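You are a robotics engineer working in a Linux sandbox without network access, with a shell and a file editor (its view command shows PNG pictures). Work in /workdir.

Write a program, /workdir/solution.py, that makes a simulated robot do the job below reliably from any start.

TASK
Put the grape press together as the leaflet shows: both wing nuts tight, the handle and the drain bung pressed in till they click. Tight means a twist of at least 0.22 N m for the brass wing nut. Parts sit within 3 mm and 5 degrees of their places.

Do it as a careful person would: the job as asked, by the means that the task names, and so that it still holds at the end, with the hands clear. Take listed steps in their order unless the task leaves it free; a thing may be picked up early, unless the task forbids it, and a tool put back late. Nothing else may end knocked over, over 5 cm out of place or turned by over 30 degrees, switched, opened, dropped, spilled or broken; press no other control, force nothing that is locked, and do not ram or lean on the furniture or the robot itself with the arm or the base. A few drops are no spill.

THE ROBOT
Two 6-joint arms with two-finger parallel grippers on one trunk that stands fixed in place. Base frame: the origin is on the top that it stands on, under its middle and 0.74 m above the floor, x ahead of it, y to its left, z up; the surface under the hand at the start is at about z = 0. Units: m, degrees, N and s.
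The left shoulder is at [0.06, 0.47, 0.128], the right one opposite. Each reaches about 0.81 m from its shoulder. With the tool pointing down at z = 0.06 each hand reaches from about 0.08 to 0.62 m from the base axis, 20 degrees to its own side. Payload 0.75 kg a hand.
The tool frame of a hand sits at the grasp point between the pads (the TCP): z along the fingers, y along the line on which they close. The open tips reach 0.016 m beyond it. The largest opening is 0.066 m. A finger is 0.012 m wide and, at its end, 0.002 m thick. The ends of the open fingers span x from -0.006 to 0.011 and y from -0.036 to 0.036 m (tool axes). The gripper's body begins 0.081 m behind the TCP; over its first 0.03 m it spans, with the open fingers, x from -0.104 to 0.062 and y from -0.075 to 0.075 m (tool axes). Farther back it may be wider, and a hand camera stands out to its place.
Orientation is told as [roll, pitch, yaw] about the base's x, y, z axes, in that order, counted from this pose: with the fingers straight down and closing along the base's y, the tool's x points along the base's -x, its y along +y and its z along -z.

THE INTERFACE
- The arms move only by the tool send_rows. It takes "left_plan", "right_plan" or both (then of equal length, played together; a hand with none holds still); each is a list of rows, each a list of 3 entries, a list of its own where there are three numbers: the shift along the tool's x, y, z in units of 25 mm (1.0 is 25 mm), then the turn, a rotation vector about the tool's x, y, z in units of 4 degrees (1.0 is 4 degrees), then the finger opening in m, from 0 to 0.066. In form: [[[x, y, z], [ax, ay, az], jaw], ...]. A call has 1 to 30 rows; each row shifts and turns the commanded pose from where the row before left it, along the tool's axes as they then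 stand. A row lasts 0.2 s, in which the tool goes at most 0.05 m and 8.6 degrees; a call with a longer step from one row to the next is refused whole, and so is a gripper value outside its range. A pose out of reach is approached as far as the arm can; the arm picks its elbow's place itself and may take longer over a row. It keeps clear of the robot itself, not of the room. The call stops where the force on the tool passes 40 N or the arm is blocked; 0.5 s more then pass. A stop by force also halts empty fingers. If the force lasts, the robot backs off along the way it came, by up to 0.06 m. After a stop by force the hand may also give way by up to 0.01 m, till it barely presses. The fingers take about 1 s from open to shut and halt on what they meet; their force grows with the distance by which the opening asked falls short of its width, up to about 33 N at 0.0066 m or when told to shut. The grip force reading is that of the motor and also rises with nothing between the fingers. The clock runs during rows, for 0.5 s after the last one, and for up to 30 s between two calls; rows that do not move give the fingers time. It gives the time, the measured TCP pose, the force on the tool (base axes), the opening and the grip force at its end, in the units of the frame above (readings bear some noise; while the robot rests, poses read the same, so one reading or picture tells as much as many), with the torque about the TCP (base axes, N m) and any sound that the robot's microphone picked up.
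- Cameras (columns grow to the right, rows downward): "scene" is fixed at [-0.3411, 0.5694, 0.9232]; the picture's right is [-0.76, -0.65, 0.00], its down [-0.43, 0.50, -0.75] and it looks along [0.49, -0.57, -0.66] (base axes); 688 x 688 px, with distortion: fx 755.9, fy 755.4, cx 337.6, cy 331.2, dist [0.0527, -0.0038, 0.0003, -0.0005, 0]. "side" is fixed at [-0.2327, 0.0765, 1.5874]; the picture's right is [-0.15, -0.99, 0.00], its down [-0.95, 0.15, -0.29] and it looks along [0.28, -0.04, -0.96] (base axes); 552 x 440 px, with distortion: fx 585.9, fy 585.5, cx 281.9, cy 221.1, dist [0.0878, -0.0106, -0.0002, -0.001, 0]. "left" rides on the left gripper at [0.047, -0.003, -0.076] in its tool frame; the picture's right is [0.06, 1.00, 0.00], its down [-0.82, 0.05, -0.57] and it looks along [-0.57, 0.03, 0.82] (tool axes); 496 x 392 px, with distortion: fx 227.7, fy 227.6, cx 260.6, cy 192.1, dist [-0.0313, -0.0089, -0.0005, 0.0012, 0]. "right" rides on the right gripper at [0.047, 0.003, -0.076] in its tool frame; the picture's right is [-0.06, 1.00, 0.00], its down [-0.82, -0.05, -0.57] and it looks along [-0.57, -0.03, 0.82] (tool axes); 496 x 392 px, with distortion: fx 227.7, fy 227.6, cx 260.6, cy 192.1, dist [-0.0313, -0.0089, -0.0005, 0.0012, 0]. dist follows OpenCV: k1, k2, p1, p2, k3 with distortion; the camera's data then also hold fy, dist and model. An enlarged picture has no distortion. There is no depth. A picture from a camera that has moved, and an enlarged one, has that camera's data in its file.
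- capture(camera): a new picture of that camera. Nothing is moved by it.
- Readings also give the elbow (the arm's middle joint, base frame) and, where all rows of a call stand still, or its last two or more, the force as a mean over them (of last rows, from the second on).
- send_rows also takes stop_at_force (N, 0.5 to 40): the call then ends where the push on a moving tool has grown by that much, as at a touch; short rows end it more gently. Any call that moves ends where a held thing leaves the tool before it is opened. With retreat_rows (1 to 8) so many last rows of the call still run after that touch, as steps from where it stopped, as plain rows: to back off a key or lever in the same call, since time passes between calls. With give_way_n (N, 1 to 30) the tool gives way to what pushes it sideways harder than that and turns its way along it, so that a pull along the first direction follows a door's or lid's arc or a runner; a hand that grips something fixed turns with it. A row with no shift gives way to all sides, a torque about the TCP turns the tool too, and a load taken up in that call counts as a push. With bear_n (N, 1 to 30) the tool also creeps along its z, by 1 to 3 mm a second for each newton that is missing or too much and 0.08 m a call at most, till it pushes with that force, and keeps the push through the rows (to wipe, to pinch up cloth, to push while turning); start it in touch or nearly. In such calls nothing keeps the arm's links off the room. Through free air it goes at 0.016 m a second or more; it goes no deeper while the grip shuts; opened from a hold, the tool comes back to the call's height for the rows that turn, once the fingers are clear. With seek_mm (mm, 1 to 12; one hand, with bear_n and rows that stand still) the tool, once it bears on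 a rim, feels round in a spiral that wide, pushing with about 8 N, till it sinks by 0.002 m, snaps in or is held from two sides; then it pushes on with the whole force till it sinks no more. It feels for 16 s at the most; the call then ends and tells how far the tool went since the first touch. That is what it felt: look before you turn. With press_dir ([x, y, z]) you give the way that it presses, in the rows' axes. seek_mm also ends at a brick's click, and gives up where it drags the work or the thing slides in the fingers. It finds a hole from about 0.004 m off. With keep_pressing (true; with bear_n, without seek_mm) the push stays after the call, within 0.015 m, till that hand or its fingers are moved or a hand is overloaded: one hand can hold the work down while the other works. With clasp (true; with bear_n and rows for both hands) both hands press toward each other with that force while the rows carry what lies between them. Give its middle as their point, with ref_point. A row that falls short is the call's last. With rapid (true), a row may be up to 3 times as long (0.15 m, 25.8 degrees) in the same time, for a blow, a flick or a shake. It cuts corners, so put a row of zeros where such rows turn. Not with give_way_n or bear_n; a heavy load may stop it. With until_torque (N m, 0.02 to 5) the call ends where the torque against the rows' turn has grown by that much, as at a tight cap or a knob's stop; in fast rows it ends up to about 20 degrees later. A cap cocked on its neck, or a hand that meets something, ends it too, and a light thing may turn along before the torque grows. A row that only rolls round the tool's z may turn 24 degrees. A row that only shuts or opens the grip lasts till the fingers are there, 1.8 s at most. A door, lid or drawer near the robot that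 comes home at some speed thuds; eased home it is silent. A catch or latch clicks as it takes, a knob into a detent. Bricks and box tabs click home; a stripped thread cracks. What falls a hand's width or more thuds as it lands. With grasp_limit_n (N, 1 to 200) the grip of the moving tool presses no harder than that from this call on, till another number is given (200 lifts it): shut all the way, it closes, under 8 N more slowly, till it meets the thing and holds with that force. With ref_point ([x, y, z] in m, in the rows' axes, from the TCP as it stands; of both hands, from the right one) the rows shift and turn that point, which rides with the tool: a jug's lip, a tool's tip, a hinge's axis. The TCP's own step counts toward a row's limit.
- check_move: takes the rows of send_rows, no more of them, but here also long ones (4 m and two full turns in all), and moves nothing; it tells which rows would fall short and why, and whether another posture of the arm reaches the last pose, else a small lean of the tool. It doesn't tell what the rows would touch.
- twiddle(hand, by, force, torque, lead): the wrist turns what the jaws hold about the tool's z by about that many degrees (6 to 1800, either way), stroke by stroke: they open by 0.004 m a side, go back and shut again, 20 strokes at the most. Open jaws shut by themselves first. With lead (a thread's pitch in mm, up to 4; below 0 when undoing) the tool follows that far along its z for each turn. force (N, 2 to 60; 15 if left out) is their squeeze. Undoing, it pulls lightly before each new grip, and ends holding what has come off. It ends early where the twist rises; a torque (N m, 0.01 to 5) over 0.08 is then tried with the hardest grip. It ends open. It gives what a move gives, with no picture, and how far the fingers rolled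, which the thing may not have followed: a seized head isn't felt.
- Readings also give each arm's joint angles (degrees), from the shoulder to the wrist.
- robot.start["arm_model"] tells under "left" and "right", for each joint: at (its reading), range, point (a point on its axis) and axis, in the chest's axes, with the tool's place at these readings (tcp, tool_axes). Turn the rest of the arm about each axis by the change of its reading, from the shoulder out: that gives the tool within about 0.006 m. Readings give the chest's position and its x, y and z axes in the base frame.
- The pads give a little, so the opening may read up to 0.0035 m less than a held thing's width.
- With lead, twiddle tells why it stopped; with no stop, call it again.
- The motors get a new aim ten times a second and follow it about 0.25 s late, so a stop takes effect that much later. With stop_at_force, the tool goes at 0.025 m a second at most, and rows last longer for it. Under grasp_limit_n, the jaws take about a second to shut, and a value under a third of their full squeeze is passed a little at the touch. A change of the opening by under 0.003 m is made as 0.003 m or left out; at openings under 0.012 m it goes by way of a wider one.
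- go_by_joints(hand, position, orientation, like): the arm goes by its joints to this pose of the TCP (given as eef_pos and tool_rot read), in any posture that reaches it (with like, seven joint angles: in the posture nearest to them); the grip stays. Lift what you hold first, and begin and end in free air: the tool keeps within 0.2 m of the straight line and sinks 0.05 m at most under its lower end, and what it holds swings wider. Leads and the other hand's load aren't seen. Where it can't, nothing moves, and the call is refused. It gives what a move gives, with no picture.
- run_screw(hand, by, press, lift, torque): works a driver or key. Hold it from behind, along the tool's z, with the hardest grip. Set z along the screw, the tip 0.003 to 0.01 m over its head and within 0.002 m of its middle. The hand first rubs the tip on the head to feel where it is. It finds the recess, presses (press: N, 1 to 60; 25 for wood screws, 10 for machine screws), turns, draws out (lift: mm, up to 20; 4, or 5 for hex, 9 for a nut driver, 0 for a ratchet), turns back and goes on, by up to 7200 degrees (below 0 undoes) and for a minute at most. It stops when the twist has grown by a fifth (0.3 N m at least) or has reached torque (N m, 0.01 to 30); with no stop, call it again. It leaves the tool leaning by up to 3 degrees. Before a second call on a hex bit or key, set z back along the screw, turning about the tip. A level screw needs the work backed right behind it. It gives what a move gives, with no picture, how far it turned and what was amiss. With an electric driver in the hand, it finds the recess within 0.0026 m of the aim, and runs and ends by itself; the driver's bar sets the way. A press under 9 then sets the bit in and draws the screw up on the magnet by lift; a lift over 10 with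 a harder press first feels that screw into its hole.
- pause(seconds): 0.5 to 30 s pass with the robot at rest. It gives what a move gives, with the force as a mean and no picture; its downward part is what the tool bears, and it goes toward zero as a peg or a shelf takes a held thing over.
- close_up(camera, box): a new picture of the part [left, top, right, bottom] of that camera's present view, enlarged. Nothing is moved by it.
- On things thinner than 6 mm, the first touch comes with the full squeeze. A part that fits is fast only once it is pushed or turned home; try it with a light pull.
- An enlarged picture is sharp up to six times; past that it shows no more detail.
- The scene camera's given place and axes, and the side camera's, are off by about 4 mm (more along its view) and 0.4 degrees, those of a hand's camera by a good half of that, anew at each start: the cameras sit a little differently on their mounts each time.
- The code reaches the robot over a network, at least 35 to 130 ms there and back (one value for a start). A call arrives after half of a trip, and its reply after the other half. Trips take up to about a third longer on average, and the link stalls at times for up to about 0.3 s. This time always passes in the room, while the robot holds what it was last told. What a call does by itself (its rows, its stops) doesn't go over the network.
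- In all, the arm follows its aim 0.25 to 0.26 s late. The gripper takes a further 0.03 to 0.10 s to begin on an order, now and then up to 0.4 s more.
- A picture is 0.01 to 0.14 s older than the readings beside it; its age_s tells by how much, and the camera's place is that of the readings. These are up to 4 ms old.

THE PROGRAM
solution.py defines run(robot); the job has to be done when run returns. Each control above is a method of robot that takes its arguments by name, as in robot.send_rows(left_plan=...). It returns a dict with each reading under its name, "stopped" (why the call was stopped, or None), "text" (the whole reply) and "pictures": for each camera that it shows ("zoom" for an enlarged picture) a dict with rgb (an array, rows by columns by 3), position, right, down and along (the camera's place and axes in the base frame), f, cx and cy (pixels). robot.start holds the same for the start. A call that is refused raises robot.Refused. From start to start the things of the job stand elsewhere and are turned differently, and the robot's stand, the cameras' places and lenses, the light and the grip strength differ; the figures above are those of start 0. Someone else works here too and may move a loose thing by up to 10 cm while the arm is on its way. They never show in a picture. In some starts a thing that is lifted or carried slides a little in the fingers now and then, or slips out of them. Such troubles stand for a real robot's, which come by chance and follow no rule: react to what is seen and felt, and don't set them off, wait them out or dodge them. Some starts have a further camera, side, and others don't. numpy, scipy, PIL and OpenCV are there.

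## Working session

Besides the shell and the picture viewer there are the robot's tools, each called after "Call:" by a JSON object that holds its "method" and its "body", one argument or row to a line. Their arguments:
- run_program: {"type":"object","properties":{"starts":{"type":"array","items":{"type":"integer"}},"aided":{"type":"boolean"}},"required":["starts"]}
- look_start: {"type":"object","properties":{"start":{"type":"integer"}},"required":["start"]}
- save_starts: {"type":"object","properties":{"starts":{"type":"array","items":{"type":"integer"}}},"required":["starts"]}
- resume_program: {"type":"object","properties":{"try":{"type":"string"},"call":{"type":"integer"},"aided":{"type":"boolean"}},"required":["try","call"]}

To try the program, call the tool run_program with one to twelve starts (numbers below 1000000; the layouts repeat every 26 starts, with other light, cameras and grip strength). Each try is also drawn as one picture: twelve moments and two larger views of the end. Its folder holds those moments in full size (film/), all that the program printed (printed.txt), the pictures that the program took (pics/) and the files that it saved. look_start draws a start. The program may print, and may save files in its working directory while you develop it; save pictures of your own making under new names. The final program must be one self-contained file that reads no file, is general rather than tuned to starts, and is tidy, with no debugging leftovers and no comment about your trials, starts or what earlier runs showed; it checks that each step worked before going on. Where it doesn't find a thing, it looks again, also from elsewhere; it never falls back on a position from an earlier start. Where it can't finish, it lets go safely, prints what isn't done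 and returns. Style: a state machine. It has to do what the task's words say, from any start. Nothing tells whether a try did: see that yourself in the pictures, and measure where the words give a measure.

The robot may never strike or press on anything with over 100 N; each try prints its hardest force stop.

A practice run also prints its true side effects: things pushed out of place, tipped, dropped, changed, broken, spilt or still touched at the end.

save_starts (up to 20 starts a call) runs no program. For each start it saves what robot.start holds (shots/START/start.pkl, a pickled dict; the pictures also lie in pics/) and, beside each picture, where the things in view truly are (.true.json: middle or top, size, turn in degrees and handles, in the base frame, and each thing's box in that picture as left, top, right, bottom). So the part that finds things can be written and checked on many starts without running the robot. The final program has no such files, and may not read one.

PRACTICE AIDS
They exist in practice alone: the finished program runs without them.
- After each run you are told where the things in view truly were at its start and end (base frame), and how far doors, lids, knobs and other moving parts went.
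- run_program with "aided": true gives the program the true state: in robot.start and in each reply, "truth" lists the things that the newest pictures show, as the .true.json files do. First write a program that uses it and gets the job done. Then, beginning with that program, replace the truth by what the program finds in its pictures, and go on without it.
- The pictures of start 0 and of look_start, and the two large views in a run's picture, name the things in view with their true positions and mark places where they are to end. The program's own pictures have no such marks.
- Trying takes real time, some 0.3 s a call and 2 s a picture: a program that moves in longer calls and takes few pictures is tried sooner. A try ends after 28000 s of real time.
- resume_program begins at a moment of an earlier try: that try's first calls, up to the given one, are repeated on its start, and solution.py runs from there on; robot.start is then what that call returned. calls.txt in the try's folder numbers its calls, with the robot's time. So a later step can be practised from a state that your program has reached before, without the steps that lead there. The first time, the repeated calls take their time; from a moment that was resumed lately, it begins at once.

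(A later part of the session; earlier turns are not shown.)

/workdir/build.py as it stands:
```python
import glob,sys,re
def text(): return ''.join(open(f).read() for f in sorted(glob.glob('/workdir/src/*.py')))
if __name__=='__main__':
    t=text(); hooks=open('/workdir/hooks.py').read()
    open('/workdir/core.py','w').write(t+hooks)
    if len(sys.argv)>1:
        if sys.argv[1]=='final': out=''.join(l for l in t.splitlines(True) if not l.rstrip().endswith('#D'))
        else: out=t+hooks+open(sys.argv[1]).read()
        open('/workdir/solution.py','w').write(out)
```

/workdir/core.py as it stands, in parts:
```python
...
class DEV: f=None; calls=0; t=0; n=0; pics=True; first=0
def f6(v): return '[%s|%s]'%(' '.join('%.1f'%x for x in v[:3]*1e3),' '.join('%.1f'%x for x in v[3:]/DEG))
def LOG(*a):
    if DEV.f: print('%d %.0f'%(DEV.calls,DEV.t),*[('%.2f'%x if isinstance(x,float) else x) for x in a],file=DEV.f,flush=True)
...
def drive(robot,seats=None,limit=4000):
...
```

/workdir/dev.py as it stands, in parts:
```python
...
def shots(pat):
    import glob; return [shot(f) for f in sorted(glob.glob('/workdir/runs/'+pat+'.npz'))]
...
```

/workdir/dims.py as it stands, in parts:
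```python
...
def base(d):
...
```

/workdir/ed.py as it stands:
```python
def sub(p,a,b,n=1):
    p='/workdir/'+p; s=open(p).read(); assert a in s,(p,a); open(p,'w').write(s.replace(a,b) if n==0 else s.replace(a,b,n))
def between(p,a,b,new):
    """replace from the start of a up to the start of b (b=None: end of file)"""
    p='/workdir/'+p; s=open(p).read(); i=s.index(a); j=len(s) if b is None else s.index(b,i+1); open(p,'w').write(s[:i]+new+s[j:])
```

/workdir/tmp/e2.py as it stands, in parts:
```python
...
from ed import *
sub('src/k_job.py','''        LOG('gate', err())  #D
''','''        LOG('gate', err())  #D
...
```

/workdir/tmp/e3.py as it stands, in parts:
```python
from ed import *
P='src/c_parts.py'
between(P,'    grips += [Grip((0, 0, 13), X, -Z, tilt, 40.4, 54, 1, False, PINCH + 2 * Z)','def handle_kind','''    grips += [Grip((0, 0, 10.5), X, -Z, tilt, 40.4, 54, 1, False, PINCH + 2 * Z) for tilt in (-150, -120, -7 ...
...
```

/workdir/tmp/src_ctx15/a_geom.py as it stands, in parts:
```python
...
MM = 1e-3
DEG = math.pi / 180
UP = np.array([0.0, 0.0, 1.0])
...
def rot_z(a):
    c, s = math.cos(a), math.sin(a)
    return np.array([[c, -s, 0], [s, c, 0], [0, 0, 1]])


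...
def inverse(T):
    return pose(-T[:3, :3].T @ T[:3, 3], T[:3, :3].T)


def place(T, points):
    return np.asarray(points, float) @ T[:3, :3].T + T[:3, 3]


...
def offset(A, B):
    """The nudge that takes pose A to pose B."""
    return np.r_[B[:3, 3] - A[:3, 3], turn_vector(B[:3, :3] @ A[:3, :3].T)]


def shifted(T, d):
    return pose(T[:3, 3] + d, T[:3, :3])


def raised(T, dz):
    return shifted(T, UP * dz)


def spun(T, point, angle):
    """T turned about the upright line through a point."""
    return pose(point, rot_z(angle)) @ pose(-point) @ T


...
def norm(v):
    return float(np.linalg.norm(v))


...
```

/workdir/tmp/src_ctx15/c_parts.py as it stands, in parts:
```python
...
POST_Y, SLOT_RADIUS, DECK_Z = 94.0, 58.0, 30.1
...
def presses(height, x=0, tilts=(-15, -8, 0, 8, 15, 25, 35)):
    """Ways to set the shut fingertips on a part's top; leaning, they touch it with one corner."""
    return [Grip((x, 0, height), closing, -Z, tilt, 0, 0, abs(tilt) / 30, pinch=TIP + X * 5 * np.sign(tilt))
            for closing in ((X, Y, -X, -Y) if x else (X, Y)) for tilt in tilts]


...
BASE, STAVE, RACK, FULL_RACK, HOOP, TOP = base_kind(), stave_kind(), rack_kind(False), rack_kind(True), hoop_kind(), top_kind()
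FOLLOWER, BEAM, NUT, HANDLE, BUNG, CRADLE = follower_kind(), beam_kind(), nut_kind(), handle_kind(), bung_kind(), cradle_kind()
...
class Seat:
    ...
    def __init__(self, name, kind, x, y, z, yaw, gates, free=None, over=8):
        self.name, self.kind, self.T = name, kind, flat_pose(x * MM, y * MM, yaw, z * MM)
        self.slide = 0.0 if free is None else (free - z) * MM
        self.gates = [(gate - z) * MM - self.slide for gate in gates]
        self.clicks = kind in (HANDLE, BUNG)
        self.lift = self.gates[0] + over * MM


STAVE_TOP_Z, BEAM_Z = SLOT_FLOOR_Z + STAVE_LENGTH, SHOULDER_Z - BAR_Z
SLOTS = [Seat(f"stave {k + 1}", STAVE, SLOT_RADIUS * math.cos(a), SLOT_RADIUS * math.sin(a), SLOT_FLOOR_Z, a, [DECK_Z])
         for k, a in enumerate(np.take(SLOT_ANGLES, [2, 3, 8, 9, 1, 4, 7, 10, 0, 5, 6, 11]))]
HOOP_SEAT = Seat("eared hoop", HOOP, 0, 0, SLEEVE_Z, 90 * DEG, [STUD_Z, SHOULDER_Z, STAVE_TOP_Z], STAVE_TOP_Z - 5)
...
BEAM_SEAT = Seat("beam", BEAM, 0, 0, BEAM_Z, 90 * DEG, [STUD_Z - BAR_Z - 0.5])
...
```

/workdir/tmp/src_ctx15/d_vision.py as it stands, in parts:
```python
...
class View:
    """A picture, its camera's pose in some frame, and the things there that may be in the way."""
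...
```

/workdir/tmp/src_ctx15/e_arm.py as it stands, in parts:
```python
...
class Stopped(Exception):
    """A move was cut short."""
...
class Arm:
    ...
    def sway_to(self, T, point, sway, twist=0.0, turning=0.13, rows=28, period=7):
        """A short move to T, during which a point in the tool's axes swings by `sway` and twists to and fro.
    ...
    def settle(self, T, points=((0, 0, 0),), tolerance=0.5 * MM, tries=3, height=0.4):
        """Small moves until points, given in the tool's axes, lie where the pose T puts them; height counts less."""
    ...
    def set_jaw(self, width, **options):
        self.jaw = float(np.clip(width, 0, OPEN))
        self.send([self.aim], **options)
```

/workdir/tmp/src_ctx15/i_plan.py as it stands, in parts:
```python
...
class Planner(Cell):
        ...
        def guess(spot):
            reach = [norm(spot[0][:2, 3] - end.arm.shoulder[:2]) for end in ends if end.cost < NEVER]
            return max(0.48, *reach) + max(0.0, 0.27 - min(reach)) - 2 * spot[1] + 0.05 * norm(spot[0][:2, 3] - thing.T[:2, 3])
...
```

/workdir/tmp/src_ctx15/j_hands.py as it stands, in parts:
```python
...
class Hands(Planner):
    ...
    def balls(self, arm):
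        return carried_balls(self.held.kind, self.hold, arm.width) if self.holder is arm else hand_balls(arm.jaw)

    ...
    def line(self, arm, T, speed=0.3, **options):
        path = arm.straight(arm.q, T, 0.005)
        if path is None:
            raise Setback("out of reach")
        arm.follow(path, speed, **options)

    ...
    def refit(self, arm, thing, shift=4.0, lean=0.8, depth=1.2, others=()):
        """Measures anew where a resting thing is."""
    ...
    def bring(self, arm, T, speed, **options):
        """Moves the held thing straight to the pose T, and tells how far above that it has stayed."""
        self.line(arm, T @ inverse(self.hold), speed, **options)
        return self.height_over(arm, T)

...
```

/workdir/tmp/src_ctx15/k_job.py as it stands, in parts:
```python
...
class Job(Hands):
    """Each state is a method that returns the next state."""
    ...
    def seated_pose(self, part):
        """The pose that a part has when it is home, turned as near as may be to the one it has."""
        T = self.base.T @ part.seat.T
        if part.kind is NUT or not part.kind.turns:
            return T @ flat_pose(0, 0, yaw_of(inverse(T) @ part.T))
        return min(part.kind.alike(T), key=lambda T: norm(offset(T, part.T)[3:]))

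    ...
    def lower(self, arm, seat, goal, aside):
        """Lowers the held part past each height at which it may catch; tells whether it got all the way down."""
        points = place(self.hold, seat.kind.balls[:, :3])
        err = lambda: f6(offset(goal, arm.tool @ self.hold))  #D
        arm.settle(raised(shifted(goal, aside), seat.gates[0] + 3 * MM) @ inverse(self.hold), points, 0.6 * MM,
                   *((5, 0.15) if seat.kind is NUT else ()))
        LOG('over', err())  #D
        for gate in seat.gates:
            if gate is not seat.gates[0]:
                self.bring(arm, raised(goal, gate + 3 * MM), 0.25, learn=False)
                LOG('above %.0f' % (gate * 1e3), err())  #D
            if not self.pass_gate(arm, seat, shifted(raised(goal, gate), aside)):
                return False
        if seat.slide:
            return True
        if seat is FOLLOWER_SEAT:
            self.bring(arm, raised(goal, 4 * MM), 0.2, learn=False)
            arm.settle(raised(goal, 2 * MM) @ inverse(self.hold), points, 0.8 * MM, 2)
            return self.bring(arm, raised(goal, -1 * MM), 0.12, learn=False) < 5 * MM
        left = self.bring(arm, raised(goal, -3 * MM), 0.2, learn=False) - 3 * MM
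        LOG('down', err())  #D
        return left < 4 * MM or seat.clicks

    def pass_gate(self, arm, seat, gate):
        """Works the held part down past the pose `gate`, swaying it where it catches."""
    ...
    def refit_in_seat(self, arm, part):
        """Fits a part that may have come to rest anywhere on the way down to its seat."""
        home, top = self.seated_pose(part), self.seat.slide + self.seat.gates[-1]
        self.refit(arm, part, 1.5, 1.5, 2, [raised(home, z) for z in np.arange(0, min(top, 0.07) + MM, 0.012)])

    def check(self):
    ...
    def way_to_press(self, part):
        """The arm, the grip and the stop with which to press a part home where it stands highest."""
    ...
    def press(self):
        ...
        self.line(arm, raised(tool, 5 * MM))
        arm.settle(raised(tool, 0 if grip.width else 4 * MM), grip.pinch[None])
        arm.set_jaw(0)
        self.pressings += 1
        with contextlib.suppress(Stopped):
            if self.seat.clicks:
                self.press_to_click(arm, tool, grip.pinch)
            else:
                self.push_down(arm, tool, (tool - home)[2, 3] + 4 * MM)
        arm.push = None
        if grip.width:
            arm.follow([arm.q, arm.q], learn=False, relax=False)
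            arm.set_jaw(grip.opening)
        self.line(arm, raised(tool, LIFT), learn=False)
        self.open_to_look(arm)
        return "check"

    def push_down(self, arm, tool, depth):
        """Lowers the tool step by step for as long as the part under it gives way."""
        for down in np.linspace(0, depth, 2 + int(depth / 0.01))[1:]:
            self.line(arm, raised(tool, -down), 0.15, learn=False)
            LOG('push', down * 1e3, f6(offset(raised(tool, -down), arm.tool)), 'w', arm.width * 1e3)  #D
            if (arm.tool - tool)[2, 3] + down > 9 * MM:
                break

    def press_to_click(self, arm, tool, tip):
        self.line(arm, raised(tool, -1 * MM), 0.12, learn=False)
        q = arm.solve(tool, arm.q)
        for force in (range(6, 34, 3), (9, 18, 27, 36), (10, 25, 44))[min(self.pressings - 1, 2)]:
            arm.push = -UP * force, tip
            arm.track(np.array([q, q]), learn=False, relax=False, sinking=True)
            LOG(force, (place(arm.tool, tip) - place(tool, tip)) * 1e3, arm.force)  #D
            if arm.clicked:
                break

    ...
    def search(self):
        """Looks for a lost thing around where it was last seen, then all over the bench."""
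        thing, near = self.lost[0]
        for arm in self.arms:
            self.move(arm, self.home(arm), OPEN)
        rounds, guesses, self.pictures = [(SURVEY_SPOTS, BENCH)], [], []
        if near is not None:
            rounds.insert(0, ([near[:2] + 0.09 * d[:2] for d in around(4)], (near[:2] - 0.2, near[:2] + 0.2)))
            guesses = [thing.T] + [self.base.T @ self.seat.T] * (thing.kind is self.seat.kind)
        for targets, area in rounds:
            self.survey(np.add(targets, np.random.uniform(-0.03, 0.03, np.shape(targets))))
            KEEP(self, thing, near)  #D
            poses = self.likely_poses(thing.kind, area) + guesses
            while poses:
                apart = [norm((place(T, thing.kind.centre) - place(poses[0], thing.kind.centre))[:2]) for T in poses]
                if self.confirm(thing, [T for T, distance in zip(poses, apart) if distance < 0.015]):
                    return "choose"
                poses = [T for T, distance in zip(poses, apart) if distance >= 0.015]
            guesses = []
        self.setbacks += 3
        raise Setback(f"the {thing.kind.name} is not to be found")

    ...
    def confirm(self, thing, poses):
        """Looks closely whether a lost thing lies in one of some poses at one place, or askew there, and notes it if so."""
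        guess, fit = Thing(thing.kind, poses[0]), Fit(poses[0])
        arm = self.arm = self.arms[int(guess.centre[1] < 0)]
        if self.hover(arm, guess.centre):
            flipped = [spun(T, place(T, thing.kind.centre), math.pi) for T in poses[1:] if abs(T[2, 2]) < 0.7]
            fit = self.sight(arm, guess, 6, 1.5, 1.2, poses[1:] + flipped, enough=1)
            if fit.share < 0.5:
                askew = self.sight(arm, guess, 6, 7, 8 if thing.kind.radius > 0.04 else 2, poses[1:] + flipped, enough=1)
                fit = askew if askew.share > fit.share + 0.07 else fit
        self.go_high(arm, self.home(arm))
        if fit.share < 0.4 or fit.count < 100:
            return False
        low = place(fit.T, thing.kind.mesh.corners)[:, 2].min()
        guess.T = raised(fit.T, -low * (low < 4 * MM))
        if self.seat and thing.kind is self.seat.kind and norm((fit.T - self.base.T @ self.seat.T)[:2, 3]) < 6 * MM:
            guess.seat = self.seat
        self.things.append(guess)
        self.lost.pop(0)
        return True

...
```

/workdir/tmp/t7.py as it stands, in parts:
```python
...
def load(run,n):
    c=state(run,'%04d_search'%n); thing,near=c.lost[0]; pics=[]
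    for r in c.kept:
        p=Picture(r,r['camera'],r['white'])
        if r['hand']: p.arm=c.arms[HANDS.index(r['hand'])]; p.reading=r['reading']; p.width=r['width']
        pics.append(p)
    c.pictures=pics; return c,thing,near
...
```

```bash
cd /workdir && cat > tmp/e1.py <<'E'
from ed import *
K='src/k_job.py'
sub(K,'''        arm.settle(raised(shifted(goal, aside), seat.gates[0] + 3 * MM) @ inverse(self.hold), points, 0.6 * MM,
                   *((5, 0.15) if seat.kind is NUT else ()))
''','''        over = raised(shifted(goal, aside), seat.gates[0] + 3 * MM) @ inverse(self.hold)
        for again in range(4):
            if again:
                self.bring(arm, raised(goal, seat.lift + 6 * MM), 0.3)
            if arm.settle(over, points, 0.6 * MM, *((5, 0.15) if seat.kind is NUT else ())) < 2.1 * MM:
                break
''')
sub(K,'''        left = self.bring(arm, raised(goal, -3 * MM), 0.2, learn=False) - 3 * MM
''','''        if seat is BEAM_SEAT:
            for height in np.linspace(seat.gates[0] - 11 * MM, -3 * MM, 4):
                if self.bring(arm, raised(goal, height), 0.2, learn=False) > 6 * MM:
                    break
            LOG('down', err())  #D
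            return True
        left = self.bring(arm, raised(goal, -3 * MM), 0.2, learn=False) - 3 * MM
''')
sub(K,'''        home, top = self.seated_pose(part), self.seat.slide + self.seat.gates[-1]
        self.refit(arm, part, 1.5, 1.5, 2, [raised(home, z) for z in np.arange(0, min(top, 0.07) + MM, 0.012)])
''','''        self.refit(arm, part, 1.5, 1.5, 2, self.seat.way_down(self.seated_pose(part)))
''')
sub(K,'''                self.push_down(arm, tool, (tool - home)[2, 3] + 4 * MM)
''','''                self.push_down(arm, tool, grip.pinch, (tool - home)[2, 3] + 4 * MM)
''')
between(K,'    def push_down(','    def press_to_click','''    def push_down(self, arm, tool, tip, depth):
        """Lowers the tool step by step for as long as the part under it gives way, swaying it where it catches."""
        for down in np.linspace(0, depth, 2 + int(depth / 0.01))[1:]:
            aim = raised(tool, -down)
            self.line(arm, aim, 0.15, learn=False)
            LOG('push', down * 1e3, f6(offset(aim, arm.tool)), 'w', arm.width * 1e3)  #D
            if (arm.tool - aim)[2, 3] > 9 * MM:
                arm.push = -UP * 4, tip
                arm.sway_to(raised(aim, (arm.tool - aim)[2, 3] - 2 * MM), tip, 4.5 * MM)
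                arm.push = None
                LOG('swayed', f6(offset(aim, arm.tool)))  #D
                if (arm.tool - aim)[2, 3] > 9 * MM:
                    break

''')
sub(K,'''            guesses = [thing.T] + [self.base.T @ self.seat.T] * (thing.kind is self.seat.kind)
''','''            guesses = [thing.T] + self.seat.way_down(self.base.T @ self.seat.T) * (thing.kind is self.seat.kind)
''')
sub(K,'''        if self.seat and thing.kind is self.seat.kind and norm((fit.T - self.base.T @ self.seat.T)[:2, 3]) < 6 * MM:
            guess.seat = self.seat
''','''        if self.seat and thing.kind is self.seat.kind and fit.T[2, 2] > 0.9:
            guess.seat = self.seat if norm((guess.centre - place(self.base.T, self.seat.T[:3, 3]))[:2]) < 6 * MM else None
''')
sub('src/c_parts.py','''        self.lift = self.gates[0] + over * MM
''','''        self.lift = self.gates[0] + over * MM

    def way_down(self, home):
        """Poses at which the part may stop on its way to the pose `home`, from the top down."""
        return [raised(home, z) for z in np.arange(0, self.slide + self.gates[0] + MM, 0.012)[::-1]]
''')
E
./py tmp/e1.py && cat ed.py && python3 build.py x_all.py && cat x_all.py && cat > tmp/t9.py <<'E'
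from tmp.t7 import *
c,thing,near=load('054.192',350); core.DEV.f=F(); core.DEV.pics=False
p,Ts=shots('054_start192/v/0360*')[0]
c.close_photo=lambda *a:p; c.view=lambda pic,bl=():View(p,p.camera,bl); c.hover=lambda *a:True; c.go_high=lambda *a:True
ok=c.confirm(thing,c.seat.way_down(c.base.T@c.seat.T)); print(ok,c.things[-1].T,c.things[-1].seat)
if ok:
    t=c.things[-1]; a,g,s=c.way_to_press(t); print(a.hand,HOOP.presses.index(g),s.cost)
E
./py tmp/t9.py
```

```text
def sub(p,a,b,n=1):
    p='/workdir/'+p; s=open(p).read(); assert a in s,(p,a); open(p,'w').write(s.replace(a,b) if n==0 else s.replace(a,b,n))
def between(p,a,b,new):
    """replace from the start of a up to the start of b (b=None: end of file)"""
    p='/workdir/'+p; s=open(p).read(); i=s.index(a); j=len(s) if b is None else s.index(b,i+1); open(p,'w').write(s[:i]+new+s[j:])

def run(robot): drive(robot)
350 0 refit eared hoop [-4.7 -9.4 -0.8|1.1 1.6 2.5] 0.26 700 0.25 0.29 0.55 0.53 0.44 0.26 0.24 0.22 0.26 0.29 0.27
True [[ 0.02 -1.   -0.02  0.3 ]
 [ 0.99  0.02 -0.12 -0.1 ]
 [ 0.12 -0.01  0.99  0.15]
 [ 0.    0.    0.    1.  ]] <core.Seat object at 0x7f8ae988e6d0>
left 0 0.6799925203181223
```

```bash
cd /workdir && cat x_drop.py; sed -n '/^def drive/,$p' hooks.py
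```

```text
def run(robot):
    rng=np.random.default_rng(int(abs(robot.start['left_eef_pos'][0]*1e4+robot.start['right_eef_pos'][1]*1e5)))
    todo={STAVE:1,BEAM:1,NUT:2,HANDLE:1}; fell=[]
    grasp=Hands.grasp
    def dropping(self,arm,thing,grip,stop):
        grasp(self,arm,thing,grip,stop)
        if not todo.get(thing.kind): return
        todo[thing.kind]-=1
        up={STAVE:0.07,BEAM:0.0,HOOP:0.05,FOLLOWER:0.07}.get(thing.kind,0.04)
        if thing.kind is STAVE:
            spots=sorted(self.spots(thing,STAVE.set_downs[1],0.04),key=lambda s:norm(s[0][:2,3]-thing.T[:2,3]))
            self.line(arm,raised(arm.tool,0.13))
            T=arm.tool.copy(); T[:2,3]=place(spots[0][0],STAVE.centre)[:2]
            with contextlib.suppress(Setback): self.line(arm,T,0.8); self.line(arm,raised(arm.tool,-0.12),0.6)
        else:
            self.line(arm,raised(arm.tool,up+0.002))
        ang={NUT:70,FOLLOWER:65,HANDLE:60,BUNG:70,HOOP:15,BEAM:14}.get(thing.kind,20)
        for k in range(8):
            ax=rot_z(rng.uniform(0,6.3))@X
            T=pose(arm.tool[:3,3],turn(ax*ang*DEG*(1-k/12))@arm.tool[:3,:3]); path=arm.straight(arm.q,T)
            if path and path_gaps(arm,path,self.balls(arm),self.solids(thing))[3:].min(initial=1)>0.008:
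                arm.follow(path,0.8); break
        arm.load=None; arm.set_jaw(min(OPEN,arm.width+0.02)); arm.dropped=True
        fell.append(thing.kind); LOG('DROP',thing.kind.name,k,arm.tool[:3,3])
        raise Stopped('the held thing left the tool')
    Hands.grasp=dropping
    loose=Cell.loose
    def only(self,kind):
        found=loose(self,kind)
        return found[-1:] if kind is STAVE and STAVE in fell else found
    Cell.loose=only
    def screw(self): self.line(self.arm,self.arm.tool@pose(-Z*NUT_BACK_OFF),0.4); return self.finish()
    Job.screw=screw
    drive(robot,[SLOTS[0],BEAM_SEAT,*NUT_SEATS,HANDLE_SEAT],1900)
def drive(robot,seats=None,limit=4000):
    robot=begin(robot); c=Job(robot); t0=time.process_time()
    if seats: SEATS[:]=seats
    try:
        while c.state!='done' and DEV.t<limit:
            if c.state=='stop' and c.open_seats() and c.calibration:
                LOG('SKIP',c.seat.name); print('SKIP',c.seat.name); SAVE(c,'skip')
                if c.held: c.step()
                c.lost=[]; c.finished.append(c.open_seats()[0]); c.setbacks=0; c.state='choose'
            c.step()
    except Exception: LOG(traceback.format_exc()); print('CRASH',traceback.format_exc()[-150:])
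    LOG('END',len(c.finished),'cpu',time.process_time()-t0); print('END',len(c.finished),'t %.0f'%DEV.t)
```

```bash
cd /workdir && cat > x_hang.py <<'E'

def run(robot):
    rng=np.random.default_rng(int(abs(robot.start['left_eef_pos'][0]*1e4+robot.start['right_eef_pos'][1]*1e5)))
    todo=[HOOP_SEAT,BEAM_SEAT]; lower=Job.lower; mode=rng.integers(3)
    def faulty(self,arm,seat,goal,aside):
        if seat not in todo: return lower(self,arm,seat,goal,aside)
        points=place(self.hold,seat.kind.balls[:,:3])
        if seat is BEAM_SEAT and mode:
            goal=spun(goal,place(goal,X*POST_Y*MM*rng.choice([1,-1])),rng.choice([1,-1])*1.3*DEG)
        arm.settle(raised(goal,seat.gates[0]+3*MM)@inverse(self.hold),points,0.6*MM)
        if seat is BEAM_SEAT and mode:
            todo.remove(seat); LOG('FAULT beam askew',self.bring(arm,raised(goal,seat.gates[0]-8*MM),0.12,learn=False)); return True
        if not self.pass_gate(arm,seat,raised(goal,seat.gates[0])): return False
        todo.remove(seat)
        if seat is BEAM_SEAT: LOG('FAULT beam early'); return True
        self.bring(arm,raised(shifted(goal,rot_z(rng.uniform(0,6.3))@X*2.5*MM),seat.gates[1]+2*MM),0.2,learn=False)
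        LOG('FAULT hoop'); arm.load=None; arm.set_jaw(self.plan.grip.release); arm.dropped=True
        raise Stopped('the held thing left the tool')
    Job.lower=faulty
    drive(robot)
E
python3 build.py x_hang.py
```

```text
(no output)
```

Call:
{"method": "run_program", "body": {
  "starts": [209,212,219,222,225,226,207,215]
}}

```text
start 209: the program ran to its end; ended at 1798 s after 943 calls; force stops 1, the hardest at 40 N; side effects: none; picture: runs/055_start209/film.png
truly, at the start (base frame, m): oak stave middle [0.187, 0.308, 0.066], turned -84.0 degrees; oak stave middle [0.239, 0.313, 0.066], turned -84.0 degrees; oak stave middle [0.192, 0.262, 0.066], turned -84.0 degrees; oak stave middle [0.244, 0.267, 0.066], turned -84.0 degrees; oak stave middle [0.197, 0.216, 0.066], turned -84.0 degrees; oak stave middle [0.249, 0.222, 0.066], turned -84.0 degrees; oak stave middle [0.218, -0.187, 0.066], turned -98.0 degrees; oak stave middle [0.269, -0.193, 0.066], turned -98.0 degrees; oak stave middle [0.212, -0.232, 0.066], turned -98.0 degrees; oak stave middle [0.263, -0.239, 0.066], turned -98.0 degrees; oak stave middle [0.206, -0.278, 0.066], turned -98.0 degrees; oak stave middle [0.257, -0.285, 0.066], turned -98.0 degrees; black eared hoop middle [0.394, 0.188, 0.008], turned -83.0 degrees; tinned top hoop middle [0.418, -0.279, 0.01], turned -63.0 degrees; press follower middle [0.235, -0.547, 0.042], turned 29.0 degrees; red press beam middle [0.513, 0.456, 0.044], turned -101.0 degrees
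truly, at the end (base frame, m): oak stave middle [0.239, -0.015, 0.07], turned -165.0 degrees; oak stave middle [0.31, 0.056, 0.07], turned -105.0 degrees; oak stave middle [0.254, 0.041, 0.07], turned -45.0 degrees; oak stave middle [0.335, 0.04, 0.07], turned -135.0 degrees; oak stave middle [0.254, -0.041, 0.07], turned -135.0 degrees; oak stave middle [0.28, 0.056, 0.07], turned -75.0 degrees; oak stave middle [0.28, -0.056, 0.07], turned -105.0 degrees; oak stave middle [0.351, 0.015, 0.07], turned 14.0 degrees; oak stave middle [0.336, -0.041, 0.07], turned -45.0 degrees; oak stave middle [0.31, -0.056, 0.07], turned 105.0 degrees; oak stave middle [0.239, 0.015, 0.07], turned -15.0 degrees; oak stave middle [0.351, -0.015, 0.07], turned -15.0 degrees; black eared hoop middle [0.295, 0.001, 0.07], turned -90.0 degrees; tinned top hoop middle [0.294, -0.001, 0.121], turned -125.0 degrees; press follower middle [0.295, 0.0, 0.072], turned 18.0 degrees; red press beam middle [0.295, 0.001, 0.163], turned -90.0 degrees
Setback in insert: the held thing left the tool
Setback in check: the beam stands too high
Setback in put_down: stopped in row 4 (right hand): the force on the t
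END 20 t 1798

start 212: the program ran to its end; ended at 1556 s after 872 calls; force stops 0; side effects: none; picture: runs/055_start212/film.png
truly, at the start (base frame, m): oak stave middle [0.191, 0.203, 0.066], turned -94.0 degrees; oak stave middle [0.243, 0.199, 0.066], turned -94.0 degrees; oak stave middle [0.187, 0.157, 0.066], turned -94.0 degrees; oak stave middle [0.239, 0.153, 0.066], turned -94.0 degrees; oak stave middle [0.184, 0.111, 0.066], turned -94.0 degrees; oak stave middle [0.236, 0.107, 0.066], turned -94.0 degrees; oak stave middle [0.206, -0.203, 0.066], turned -92.0 degrees; oak stave middle [0.258, -0.205, 0.066], turned -92.0 degrees; oak stave middle [0.205, -0.249, 0.066], turned -92.0 degrees; oak stave middle [0.257, -0.251, 0.066], turned -92.0 degrees; oak stave middle [0.203, -0.295, 0.066], turned -92.0 degrees; oak stave middle [0.255, -0.297, 0.066], turned -92.0 degrees; black eared hoop middle [0.411, 0.115, 0.008], turned -82.0 degrees; tinned top hoop middle [0.398, -0.189, 0.01], turned -97.0 degrees; press follower middle [0.315, -0.401, 0.042], turned -87.0 degrees; red press beam middle [0.39, 0.488, 0.044], turned -154.0 degrees
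truly, at the end (base frame, m): oak stave middle [0.336, 0.041, 0.07], turned -135.0 degrees; oak stave middle [0.239, -0.015, 0.07], turned -165.0 degrees; oak stave middle [0.254, 0.041, 0.07], turned -45.0 degrees; oak stave middle [0.254, -0.041, 0.07], turned -135.0 degrees; oak stave middle [0.28, 0.056, 0.07], turned -75.0 degrees; oak stave middle [0.31, 0.055, 0.07], turned -105.0 degrees; oak stave middle [0.28, -0.056, 0.07], turned -105.0 degrees; oak stave middle [0.336, -0.041, 0.07], turned -45.0 degrees; oak stave middle [0.239, 0.015, 0.07], turned -15.0 degrees; oak stave middle [0.351, -0.015, 0.07], turned -15.0 degrees; oak stave middle [0.351, 0.015, 0.07], turned -165.0 degrees; oak stave middle [0.31, -0.056, 0.07], turned 105.0 degrees; black eared hoop middle [0.296, 0.0, 0.07], turned -90.0 degrees; tinned top hoop middle [0.295, -0.001, 0.121], turned -158.0 degrees; press follower middle [0.295, 0.0, 0.072], turned -86.0 degrees; red press beam middle [0.295, 0.0, 0.163], turned 90.0 degrees
Setback in take: stopped in row 7 (left hand): the held thing left the
Setback in insert: the held thing left the tool
END 20 t 1556

start 219: the program ran to its end; ended at 2186 s after 1137 calls; force stops 2, the hardest at 40 N; side effects: none; picture: runs/055_start219/film.png
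truly, at the start (base frame, m): oak stave middle [0.133, 0.226, 0.066], turned -98.0 degrees; oak stave middle [0.184, 0.219, 0.066], turned -98.0 degrees; oak stave middle [0.126, 0.181, 0.066], turned -98.0 degrees; oak stave middle [0.178, 0.174, 0.066], turned -98.0 degrees; oak stave middle [0.12, 0.135, 0.066], turned -98.0 degrees; oak stave middle [0.171, 0.128, 0.066], turned -98.0 degrees; oak stave middle [0.07, -0.166, 0.066], turned -61.0 degrees; oak stave middle [0.115, -0.141, 0.066], turned -61.0 degrees; oak stave middle [0.092, -0.206, 0.066], turned -61.0 degrees; oak stave middle [0.137, -0.181, 0.066], turned -61.0 degrees; oak stave middle [0.114, -0.247, 0.066], turned -61.0 degrees; oak stave middle [0.16, -0.222, 0.066], turned -61.0 degrees; black eared hoop middle [0.395, 0.21, 0.008], turned -88.0 degrees; tinned top hoop middle [0.443, -0.186, 0.01], turned -89.0 degrees; press follower middle [0.498, -0.359, 0.042], turned -174.0 degrees; red press beam middle [0.503, 0.262, 0.044], turned 10.0 degrees
truly, at the end (base frame, m): oak stave middle [0.31, 0.055, 0.07], turned -105.0 degrees; oak stave middle [0.239, -0.015, 0.07], turned -165.0 degrees; oak stave middle [0.336, 0.041, 0.07], turned -135.0 degrees; oak stave middle [0.254, -0.041, 0.07], turned -135.0 degrees; oak stave middle [0.254, 0.041, 0.07], turned -46.0 degrees; oak stave middle [0.28, 0.056, 0.07], turned -76.0 degrees; oak stave middle [0.336, -0.041, 0.07], turned -45.0 degrees; oak stave middle [0.28, -0.056, 0.07], turned -105.0 degrees; oak stave middle [0.239, 0.015, 0.07], turned -15.0 degrees; oak stave middle [0.351, -0.015, 0.07], turned -15.0 degrees; oak stave middle [0.351, 0.015, 0.07], turned -165.0 degrees; oak stave middle [0.31, -0.056, 0.07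], turned 105.0 degrees; black eared hoop middle [0.295, 0.001, 0.07], turned -90.0 degrees; tinned top hoop middle [0.294, -0.001, 0.121], turned 30.0 degrees; press follower middle [0.295, -0.001, 0.072], turned -97.0 degrees; red press beam middle [0.295, -0.001, 0.163], turned 90.0 degrees
Setback in insert: the held thing left the tool
Setback in check: the beam stands too high
Setback in take: stopped in row 5 (right hand): the force on the tool 
Setback in put_down: stopped in row 13 (right hand): the force on the 
Setback in recover: stopped in row 7 (right hand): the held thing left
Setback in take: the wing nut is not where it was
END 20 t 2186

start 222: the program ran to its end; ended at 2253 s after 1325 calls; force stops 0; side effects: none; picture: runs/055_start222/film.png
truly, at the start (base frame, m): oak stave middle [0.125, 0.185, 0.066], turned -114.0 degrees; oak stave middle [0.172, 0.164, 0.066], turned -114.0 degrees; oak stave middle [0.106, 0.143, 0.066], turned -114.0 degrees; oak stave middle [0.153, 0.122, 0.066], turned -114.0 degrees; oak stave middle [0.087, 0.101, 0.066], turned -114.0 degrees; oak stave middle [0.134, 0.08, 0.066], turned -114.0 degrees; oak stave middle [0.21, -0.172, 0.066], turned -110.0 degrees; oak stave middle [0.259, -0.19, 0.066], turned -110.0 degrees; oak stave middle [0.194, -0.215, 0.066], turned -110.0 degrees; oak stave middle [0.243, -0.233, 0.066], turned -110.0 degrees; oak stave middle [0.178, -0.259, 0.066], turned -110.0 degrees; oak stave middle [0.227, -0.276, 0.066], turned -110.0 degrees; black eared hoop middle [0.395, 0.215, 0.008], turned -90.0 degrees; tinned top hoop middle [0.434, -0.188, 0.01], turned -1.0 degrees; press follower middle [0.407, -0.439, 0.042], turned 76.0 degrees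; red press beam middle [0.355, 0.115, 0.044], turned -74.0 degrees
truly, at the end (base frame, m): oak stave middle [0.31, 0.056, 0.07], turned -106.0 degrees; oak stave middle [0.24, -0.015, 0.07], turned -165.0 degrees; oak stave middle [0.255, 0.04, 0.07], turned -45.0 degrees; oak stave middle [0.28, 0.055, 0.07], turned -75.0 degrees; oak stave middle [0.254, -0.041, 0.07], turned 45.0 degrees; oak stave middle [0.336, 0.041, 0.07], turned -136.0 degrees; oak stave middle [0.28, -0.056, 0.07], turned -105.0 degrees; oak stave middle [0.352, 0.015, 0.07], turned 15.0 degrees; oak stave middle [0.31, -0.056, 0.07], turned 105.0 degrees; oak stave middle [0.241, 0.014, 0.07], turned -15.0 degrees; oak stave middle [0.336, -0.041, 0.07], turned -45.0 degrees; oak stave middle [0.351, -0.015, 0.07], turned -15.0 degrees; black eared hoop middle [0.295, 0.0, 0.07], turned -90.0 degrees; tinned top hoop middle [0.299, -0.002, 0.121], turned 117.0 degrees; press follower middle [0.294, -0.001, 0.072], turned 153.0 degrees; red press beam middle [0.402, -0.185, 0.044], turned -135.0 degrees
Setback in insert: the held thing left the tool
Setback in check: the beam is not where it was
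Setback in press: the beam is not where it was
Setback in press: the beam is not where it was
Setback in search: the beam is not to be found
Setback in take: the fingers missed the beam
Setback in take: the fingers missed the beam
Setback in take: the fingers missed the beam
Setback in take: the fingers missed the beam
Setback in take: the fingers missed the beam
Setback in take: the fingers missed the beam
Setback in take: the fingers missed the beam
Setback in take: the fingers missed the beam
SKIP beam
Setback in check: the handle is not where it was
Setback in press: the handle is not where it was
Setback in press: the handle is not where it was
Setback in choose: no way to take the handle
Setback in check: the handle is not where it was
Setback in press: the handle is not where it was
Setback in press: the handle is not where it was
Setback in choose: no way to take the handle
Setback in search: the handle is not to be found
Setback in search: the handle is not to be found
SKIP handle
END 20 t 2253

start 225: the program ran to its end; ended at 1870 s after 1024 calls; force stops 0; side effects: none; picture: runs/055_start225/film.png
truly, at the start (base frame, m): oak stave middle [0.066, 0.24, 0.066], turned -52.0 degrees; oak stave middle [0.107, 0.272, 0.066], turned -52.0 degrees; oak stave middle [0.094, 0.203, 0.066], turned -52.0 degrees; oak stave middle [0.135, 0.235, 0.066], turned -52.0 degrees; oak stave middle [0.122, 0.167, 0.066], turned -52.0 degrees; oak stave middle [0.163, 0.199, 0.066], turned -52.0 degrees; oak stave middle [0.175, -0.175, 0.066], turned -104.0 degrees; oak stave middle [0.226, -0.188, 0.066], turned -104.0 degrees; oak stave middle [0.164, -0.22, 0.066], turned -104.0 degrees; oak stave middle [0.214, -0.233, 0.066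], turned -104.0 degrees; oak stave middle [0.153, -0.265, 0.066], turned -104.0 degrees; oak stave middle [0.203, -0.277, 0.066], turned -104.0 degrees; black eared hoop middle [0.395, 0.215, 0.008], turned -90.0 degrees; tinned top hoop middle [0.429, -0.113, 0.01], turned 74.0 degrees; press follower middle [0.446, -0.29, 0.042], turned -164.0 degrees; red press beam middle [0.504, 0.381, 0.044], turned 93.0 degrees
truly, at the end (base frame, m): oak stave middle [0.255, -0.04, 0.07], turned -135.0 degrees; oak stave middle [0.31, 0.056, 0.07], turned 75.0 degrees; oak stave middle [0.28, 0.056, 0.07], turned -75.0 degrees; oak stave middle [0.336, 0.041, 0.07], turned -135.0 degrees; oak stave middle [0.254, 0.04, 0.07], turned -44.0 degrees; oak stave middle [0.241, -0.015, 0.07], turned -165.0 degrees; oak stave middle [0.281, -0.055, 0.07], turned -105.0 degrees; oak stave middle [0.352, 0.015, 0.07], turned 15.0 degrees; oak stave middle [0.31, -0.056, 0.07], turned 104.0 degrees; oak stave middle [0.24, 0.015, 0.07], turned -15.0 degrees; oak stave middle [0.336, -0.041, 0.07], turned -45.0 degrees; oak stave middle [0.351, -0.015, 0.07], turned -15.0 degrees; black eared hoop middle [0.296, 0.0, 0.07], turned -90.0 degrees; tinned top hoop middle [0.299, 0.002, 0.121], turned 100.0 degrees; press follower middle [0.295, 0.001, 0.072], turned -89.0 degrees; red press beam middle [0.333, 0.002, 0.142], turned 87.0 degrees
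Setback in insert: the held thing left the tool
Setback in take: the handle is not where it was
Setback in check: the handle is not where it was
Setback in press: the handle is not where it was
Setback in press: the handle is not where it was
Setback in search: the handle is not to be found
Setback in search: the handle is not to be found
Setback in search: the handle is not to be found
SKIP handle
END 20 t 1870

start 226: the program ran to its end; ended at 1476 s after 795 calls; force stops 0; side effects: none; picture: runs/055_start226/film.png
truly, at the start (base frame, m): oak stave middle [0.162, 0.201, 0.066], turned -122.0 degrees; oak stave middle [0.206, 0.174, 0.066], turned -122.0 degrees; oak stave middle [0.137, 0.162, 0.066], turned -122.0 degrees; oak stave middle [0.181, 0.135, 0.066], turned -122.0 degrees; oak stave middle [0.113, 0.123, 0.066], turned -122.0 degrees; oak stave middle [0.157, 0.096, 0.066], turned -122.0 degrees; oak stave middle [0.169, -0.096, 0.066], turned -83.0 degrees; oak stave middle [0.221, -0.09, 0.066], turned -83.0 degrees; oak stave middle [0.175, -0.142, 0.066], turned -83.0 degrees; oak stave middle [0.226, -0.136, 0.066], turned -83.0 degrees; oak stave middle [0.18, -0.187, 0.066], turned -83.0 degrees; oak stave middle [0.231, -0.181, 0.066], turned -83.0 degrees; black eared hoop middle [0.395, 0.215, 0.008], turned -90.0 degrees; tinned top hoop middle [0.391, -0.122, 0.01], turned -4.0 degrees; press follower middle [0.336, -0.327, 0.042], turned 100.0 degrees; red press beam middle [0.346, 0.139, 0.044], turned -97.0 degrees
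truly, at the end (base frame, m): oak stave middle [0.336, 0.041, 0.07], turned -135.0 degrees; oak stave middle [0.239, -0.015, 0.07], turned -165.0 degrees; oak stave middle [0.28, 0.056, 0.07], turned -75.0 degrees; oak stave middle [0.31, 0.056, 0.07], turned -105.0 degrees; oak stave middle [0.254, 0.041, 0.07], turned -45.0 degrees; oak stave middle [0.254, -0.041, 0.07], turned -135.0 degrees; oak stave middle [0.351, 0.015, 0.07], turned 15.0 degrees; oak stave middle [0.28, -0.056, 0.07], turned -105.0 degrees; oak stave middle [0.336, -0.041, 0.07], turned -45.0 degrees; oak stave middle [0.31, -0.056, 0.07], turned 104.0 degrees; oak stave middle [0.24, 0.015, 0.07], turned -15.0 degrees; oak stave middle [0.351, -0.015, 0.07], turned -15.0 degrees; black eared hoop middle [0.296, 0.001, 0.07], turned -90.0 degrees; tinned top hoop middle [0.295, 0.0, 0.121], turned -6.0 degrees; press follower middle [0.295, 0.0, 0.072], turned 175.0 degrees; red press beam middle [0.295, 0.0, 0.163], turned 90.0 degrees
Setback in insert: the held thing left the tool
END 20 t 1476

start 207: the program ran to its end; ended at 1586 s after 845 calls; force stops 0; side effects: none; picture: runs/055_start207/film.png
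truly, at the start (base frame, m): oak stave middle [0.102, 0.165, 0.066], turned -83.0 degrees; oak stave middle [0.154, 0.172, 0.066], turned -83.0 degrees; oak stave middle [0.108, 0.12, 0.066], turned -83.0 degrees; oak stave middle [0.16, 0.127, 0.066], turned -83.0 degrees; oak stave middle [0.114, 0.074, 0.066], turned -83.0 degrees; oak stave middle [0.166, 0.081, 0.066], turned -83.0 degrees; oak stave middle [0.221, -0.231, 0.066], turned -86.0 degrees; oak stave middle [0.273, -0.228, 0.066], turned -86.0 degrees; oak stave middle [0.224, -0.277, 0.066], turned -86.0 degrees; oak stave middle [0.276, -0.274, 0.066], turned -86.0 degrees; oak stave middle [0.227, -0.323, 0.066], turned -86.0 degrees; oak stave middle [0.279, -0.32, 0.066], turned -86.0 degrees; black eared hoop middle [0.384, 0.191, 0.008], turned 93.0 degrees; tinned top hoop middle [0.414, -0.183, 0.01], turned 81.0 degrees; press follower middle [0.479, -0.408, 0.042], turned 137.0 degrees; red press beam middle [0.524, 0.305, 0.044], turned 35.0 degrees
truly, at the end (base frame, m): oak stave middle [0.239, -0.015, 0.07], turned -165.0 degrees; oak stave middle [0.336, 0.041, 0.07], turned -135.0 degrees; oak stave middle [0.255, 0.04, 0.07], turned -45.0 degrees; oak stave middle [0.254, -0.041, 0.07], turned -135.0 degrees; oak stave middle [0.31, 0.056, 0.07], turned 75.0 degrees; oak stave middle [0.28, 0.056, 0.07], turned -75.0 degrees; oak stave middle [0.28, -0.056, 0.07], turned -105.0 degrees; oak stave middle [0.336, -0.041, 0.07], turned -45.0 degrees; oak stave middle [0.239, 0.015, 0.07], turned -15.0 degrees; oak stave middle [0.351, -0.015, 0.07], turned -15.0 degrees; oak stave middle [0.31, -0.056, 0.07], turned -75.0 degrees; oak stave middle [0.351, 0.015, 0.07],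 turned 16.0 degrees; black eared hoop middle [0.295, -0.001, 0.07], turned 90.0 degrees; tinned top hoop middle [0.296, 0.0, 0.121], turned 127.0 degrees; press follower middle [0.295, -0.001, 0.072], turned -148.0 degrees; red press beam middle [0.295, 0.0, 0.163], turned -90.0 degrees
Setback in insert: the held thing left the tool
Setback in take: the top hoop is not where it was
Setback in take: the wing nut lies another way
END 20 t 1586

start 215: the program ran to its end; ended at 1873 s after 1084 calls; force stops 0; side effects: none; picture: runs/055_start215/film.png
truly, at the start (base frame, m): oak stave middle [0.234, 0.266, 0.066], turned -93.0 degrees; oak stave middle [0.286, 0.264, 0.066], turned -93.0 degrees; oak stave middle [0.232, 0.22, 0.066], turned -93.0 degrees; oak stave middle [0.284, 0.218, 0.066], turned -93.0 degrees; oak stave middle [0.23, 0.174, 0.066], turned -93.0 degrees; oak stave middle [0.282, 0.172, 0.066], turned -93.0 degrees; oak stave middle [0.134, -0.135, 0.066], turned -121.0 degrees; oak stave middle [0.179, -0.162, 0.066], turned -121.0 degrees; oak stave middle [0.111, -0.175, 0.066], turned -121.0 degrees; oak stave middle [0.155, -0.202, 0.066], turned -121.0 degrees; oak stave middle [0.087, -0.215, 0.066], turned -121.0 degrees; oak stave middle [0.132, -0.241, 0.066], turned -121.0 degrees; black eared hoop middle [0.395, 0.165, 0.008], turned -90.0 degrees; tinned top hoop middle [0.335, -0.287, 0.01], turned -79.0 degrees; press follower middle [0.528, -0.386, 0.042], turned 101.0 degrees; red press beam middle [0.145, 0.112, 0.044], turned -101.0 degrees
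truly, at the end (base frame, m): oak stave middle [0.254, -0.009, 0.07], turned 134.0 degrees; oak stave middle [0.239, -0.065, 0.07], turned -165.0 degrees; oak stave middle [0.28, 0.005, 0.07], turned -75.0 degrees; oak stave middle [0.254, -0.091, 0.07], turned -135.0 degrees; oak stave middle [0.239, -0.035, 0.07], turned 165.0 degrees; oak stave middle [0.336, -0.009, 0.07], turned -135.0 degrees; oak stave middle [0.31, 0.006, 0.07], turned -105.0 degrees; oak stave middle [0.28, -0.106, 0.07], turned -105.0 degrees; oak stave middle [0.31, -0.107, 0.07], turned 105.0 degrees; oak stave middle [0.351, -0.065, 0.07], turned -15.0 degrees; oak stave middle [0.351, -0.035, 0.07], turned 15.0 degrees; oak stave middle [0.336, -0.091, 0.07], turned -45.0 degrees; black eared hoop middle [0.295, -0.051, 0.07], turned -90.0 degrees; tinned top hoop middle [0.295, -0.051, 0.121], turned 84.0 degrees; press follower middle [0.295, -0.05, 0.072], turned 160.0 degrees; red press beam middle [0.294, -0.051, 0.163], turned 90.0 degrees
Setback in insert: the stave 7 does not go in
Setback in insert: stopped in row 5 (left hand): the held thing left t
Setback in insert: the held thing left the tool
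END 20 t 1873
```

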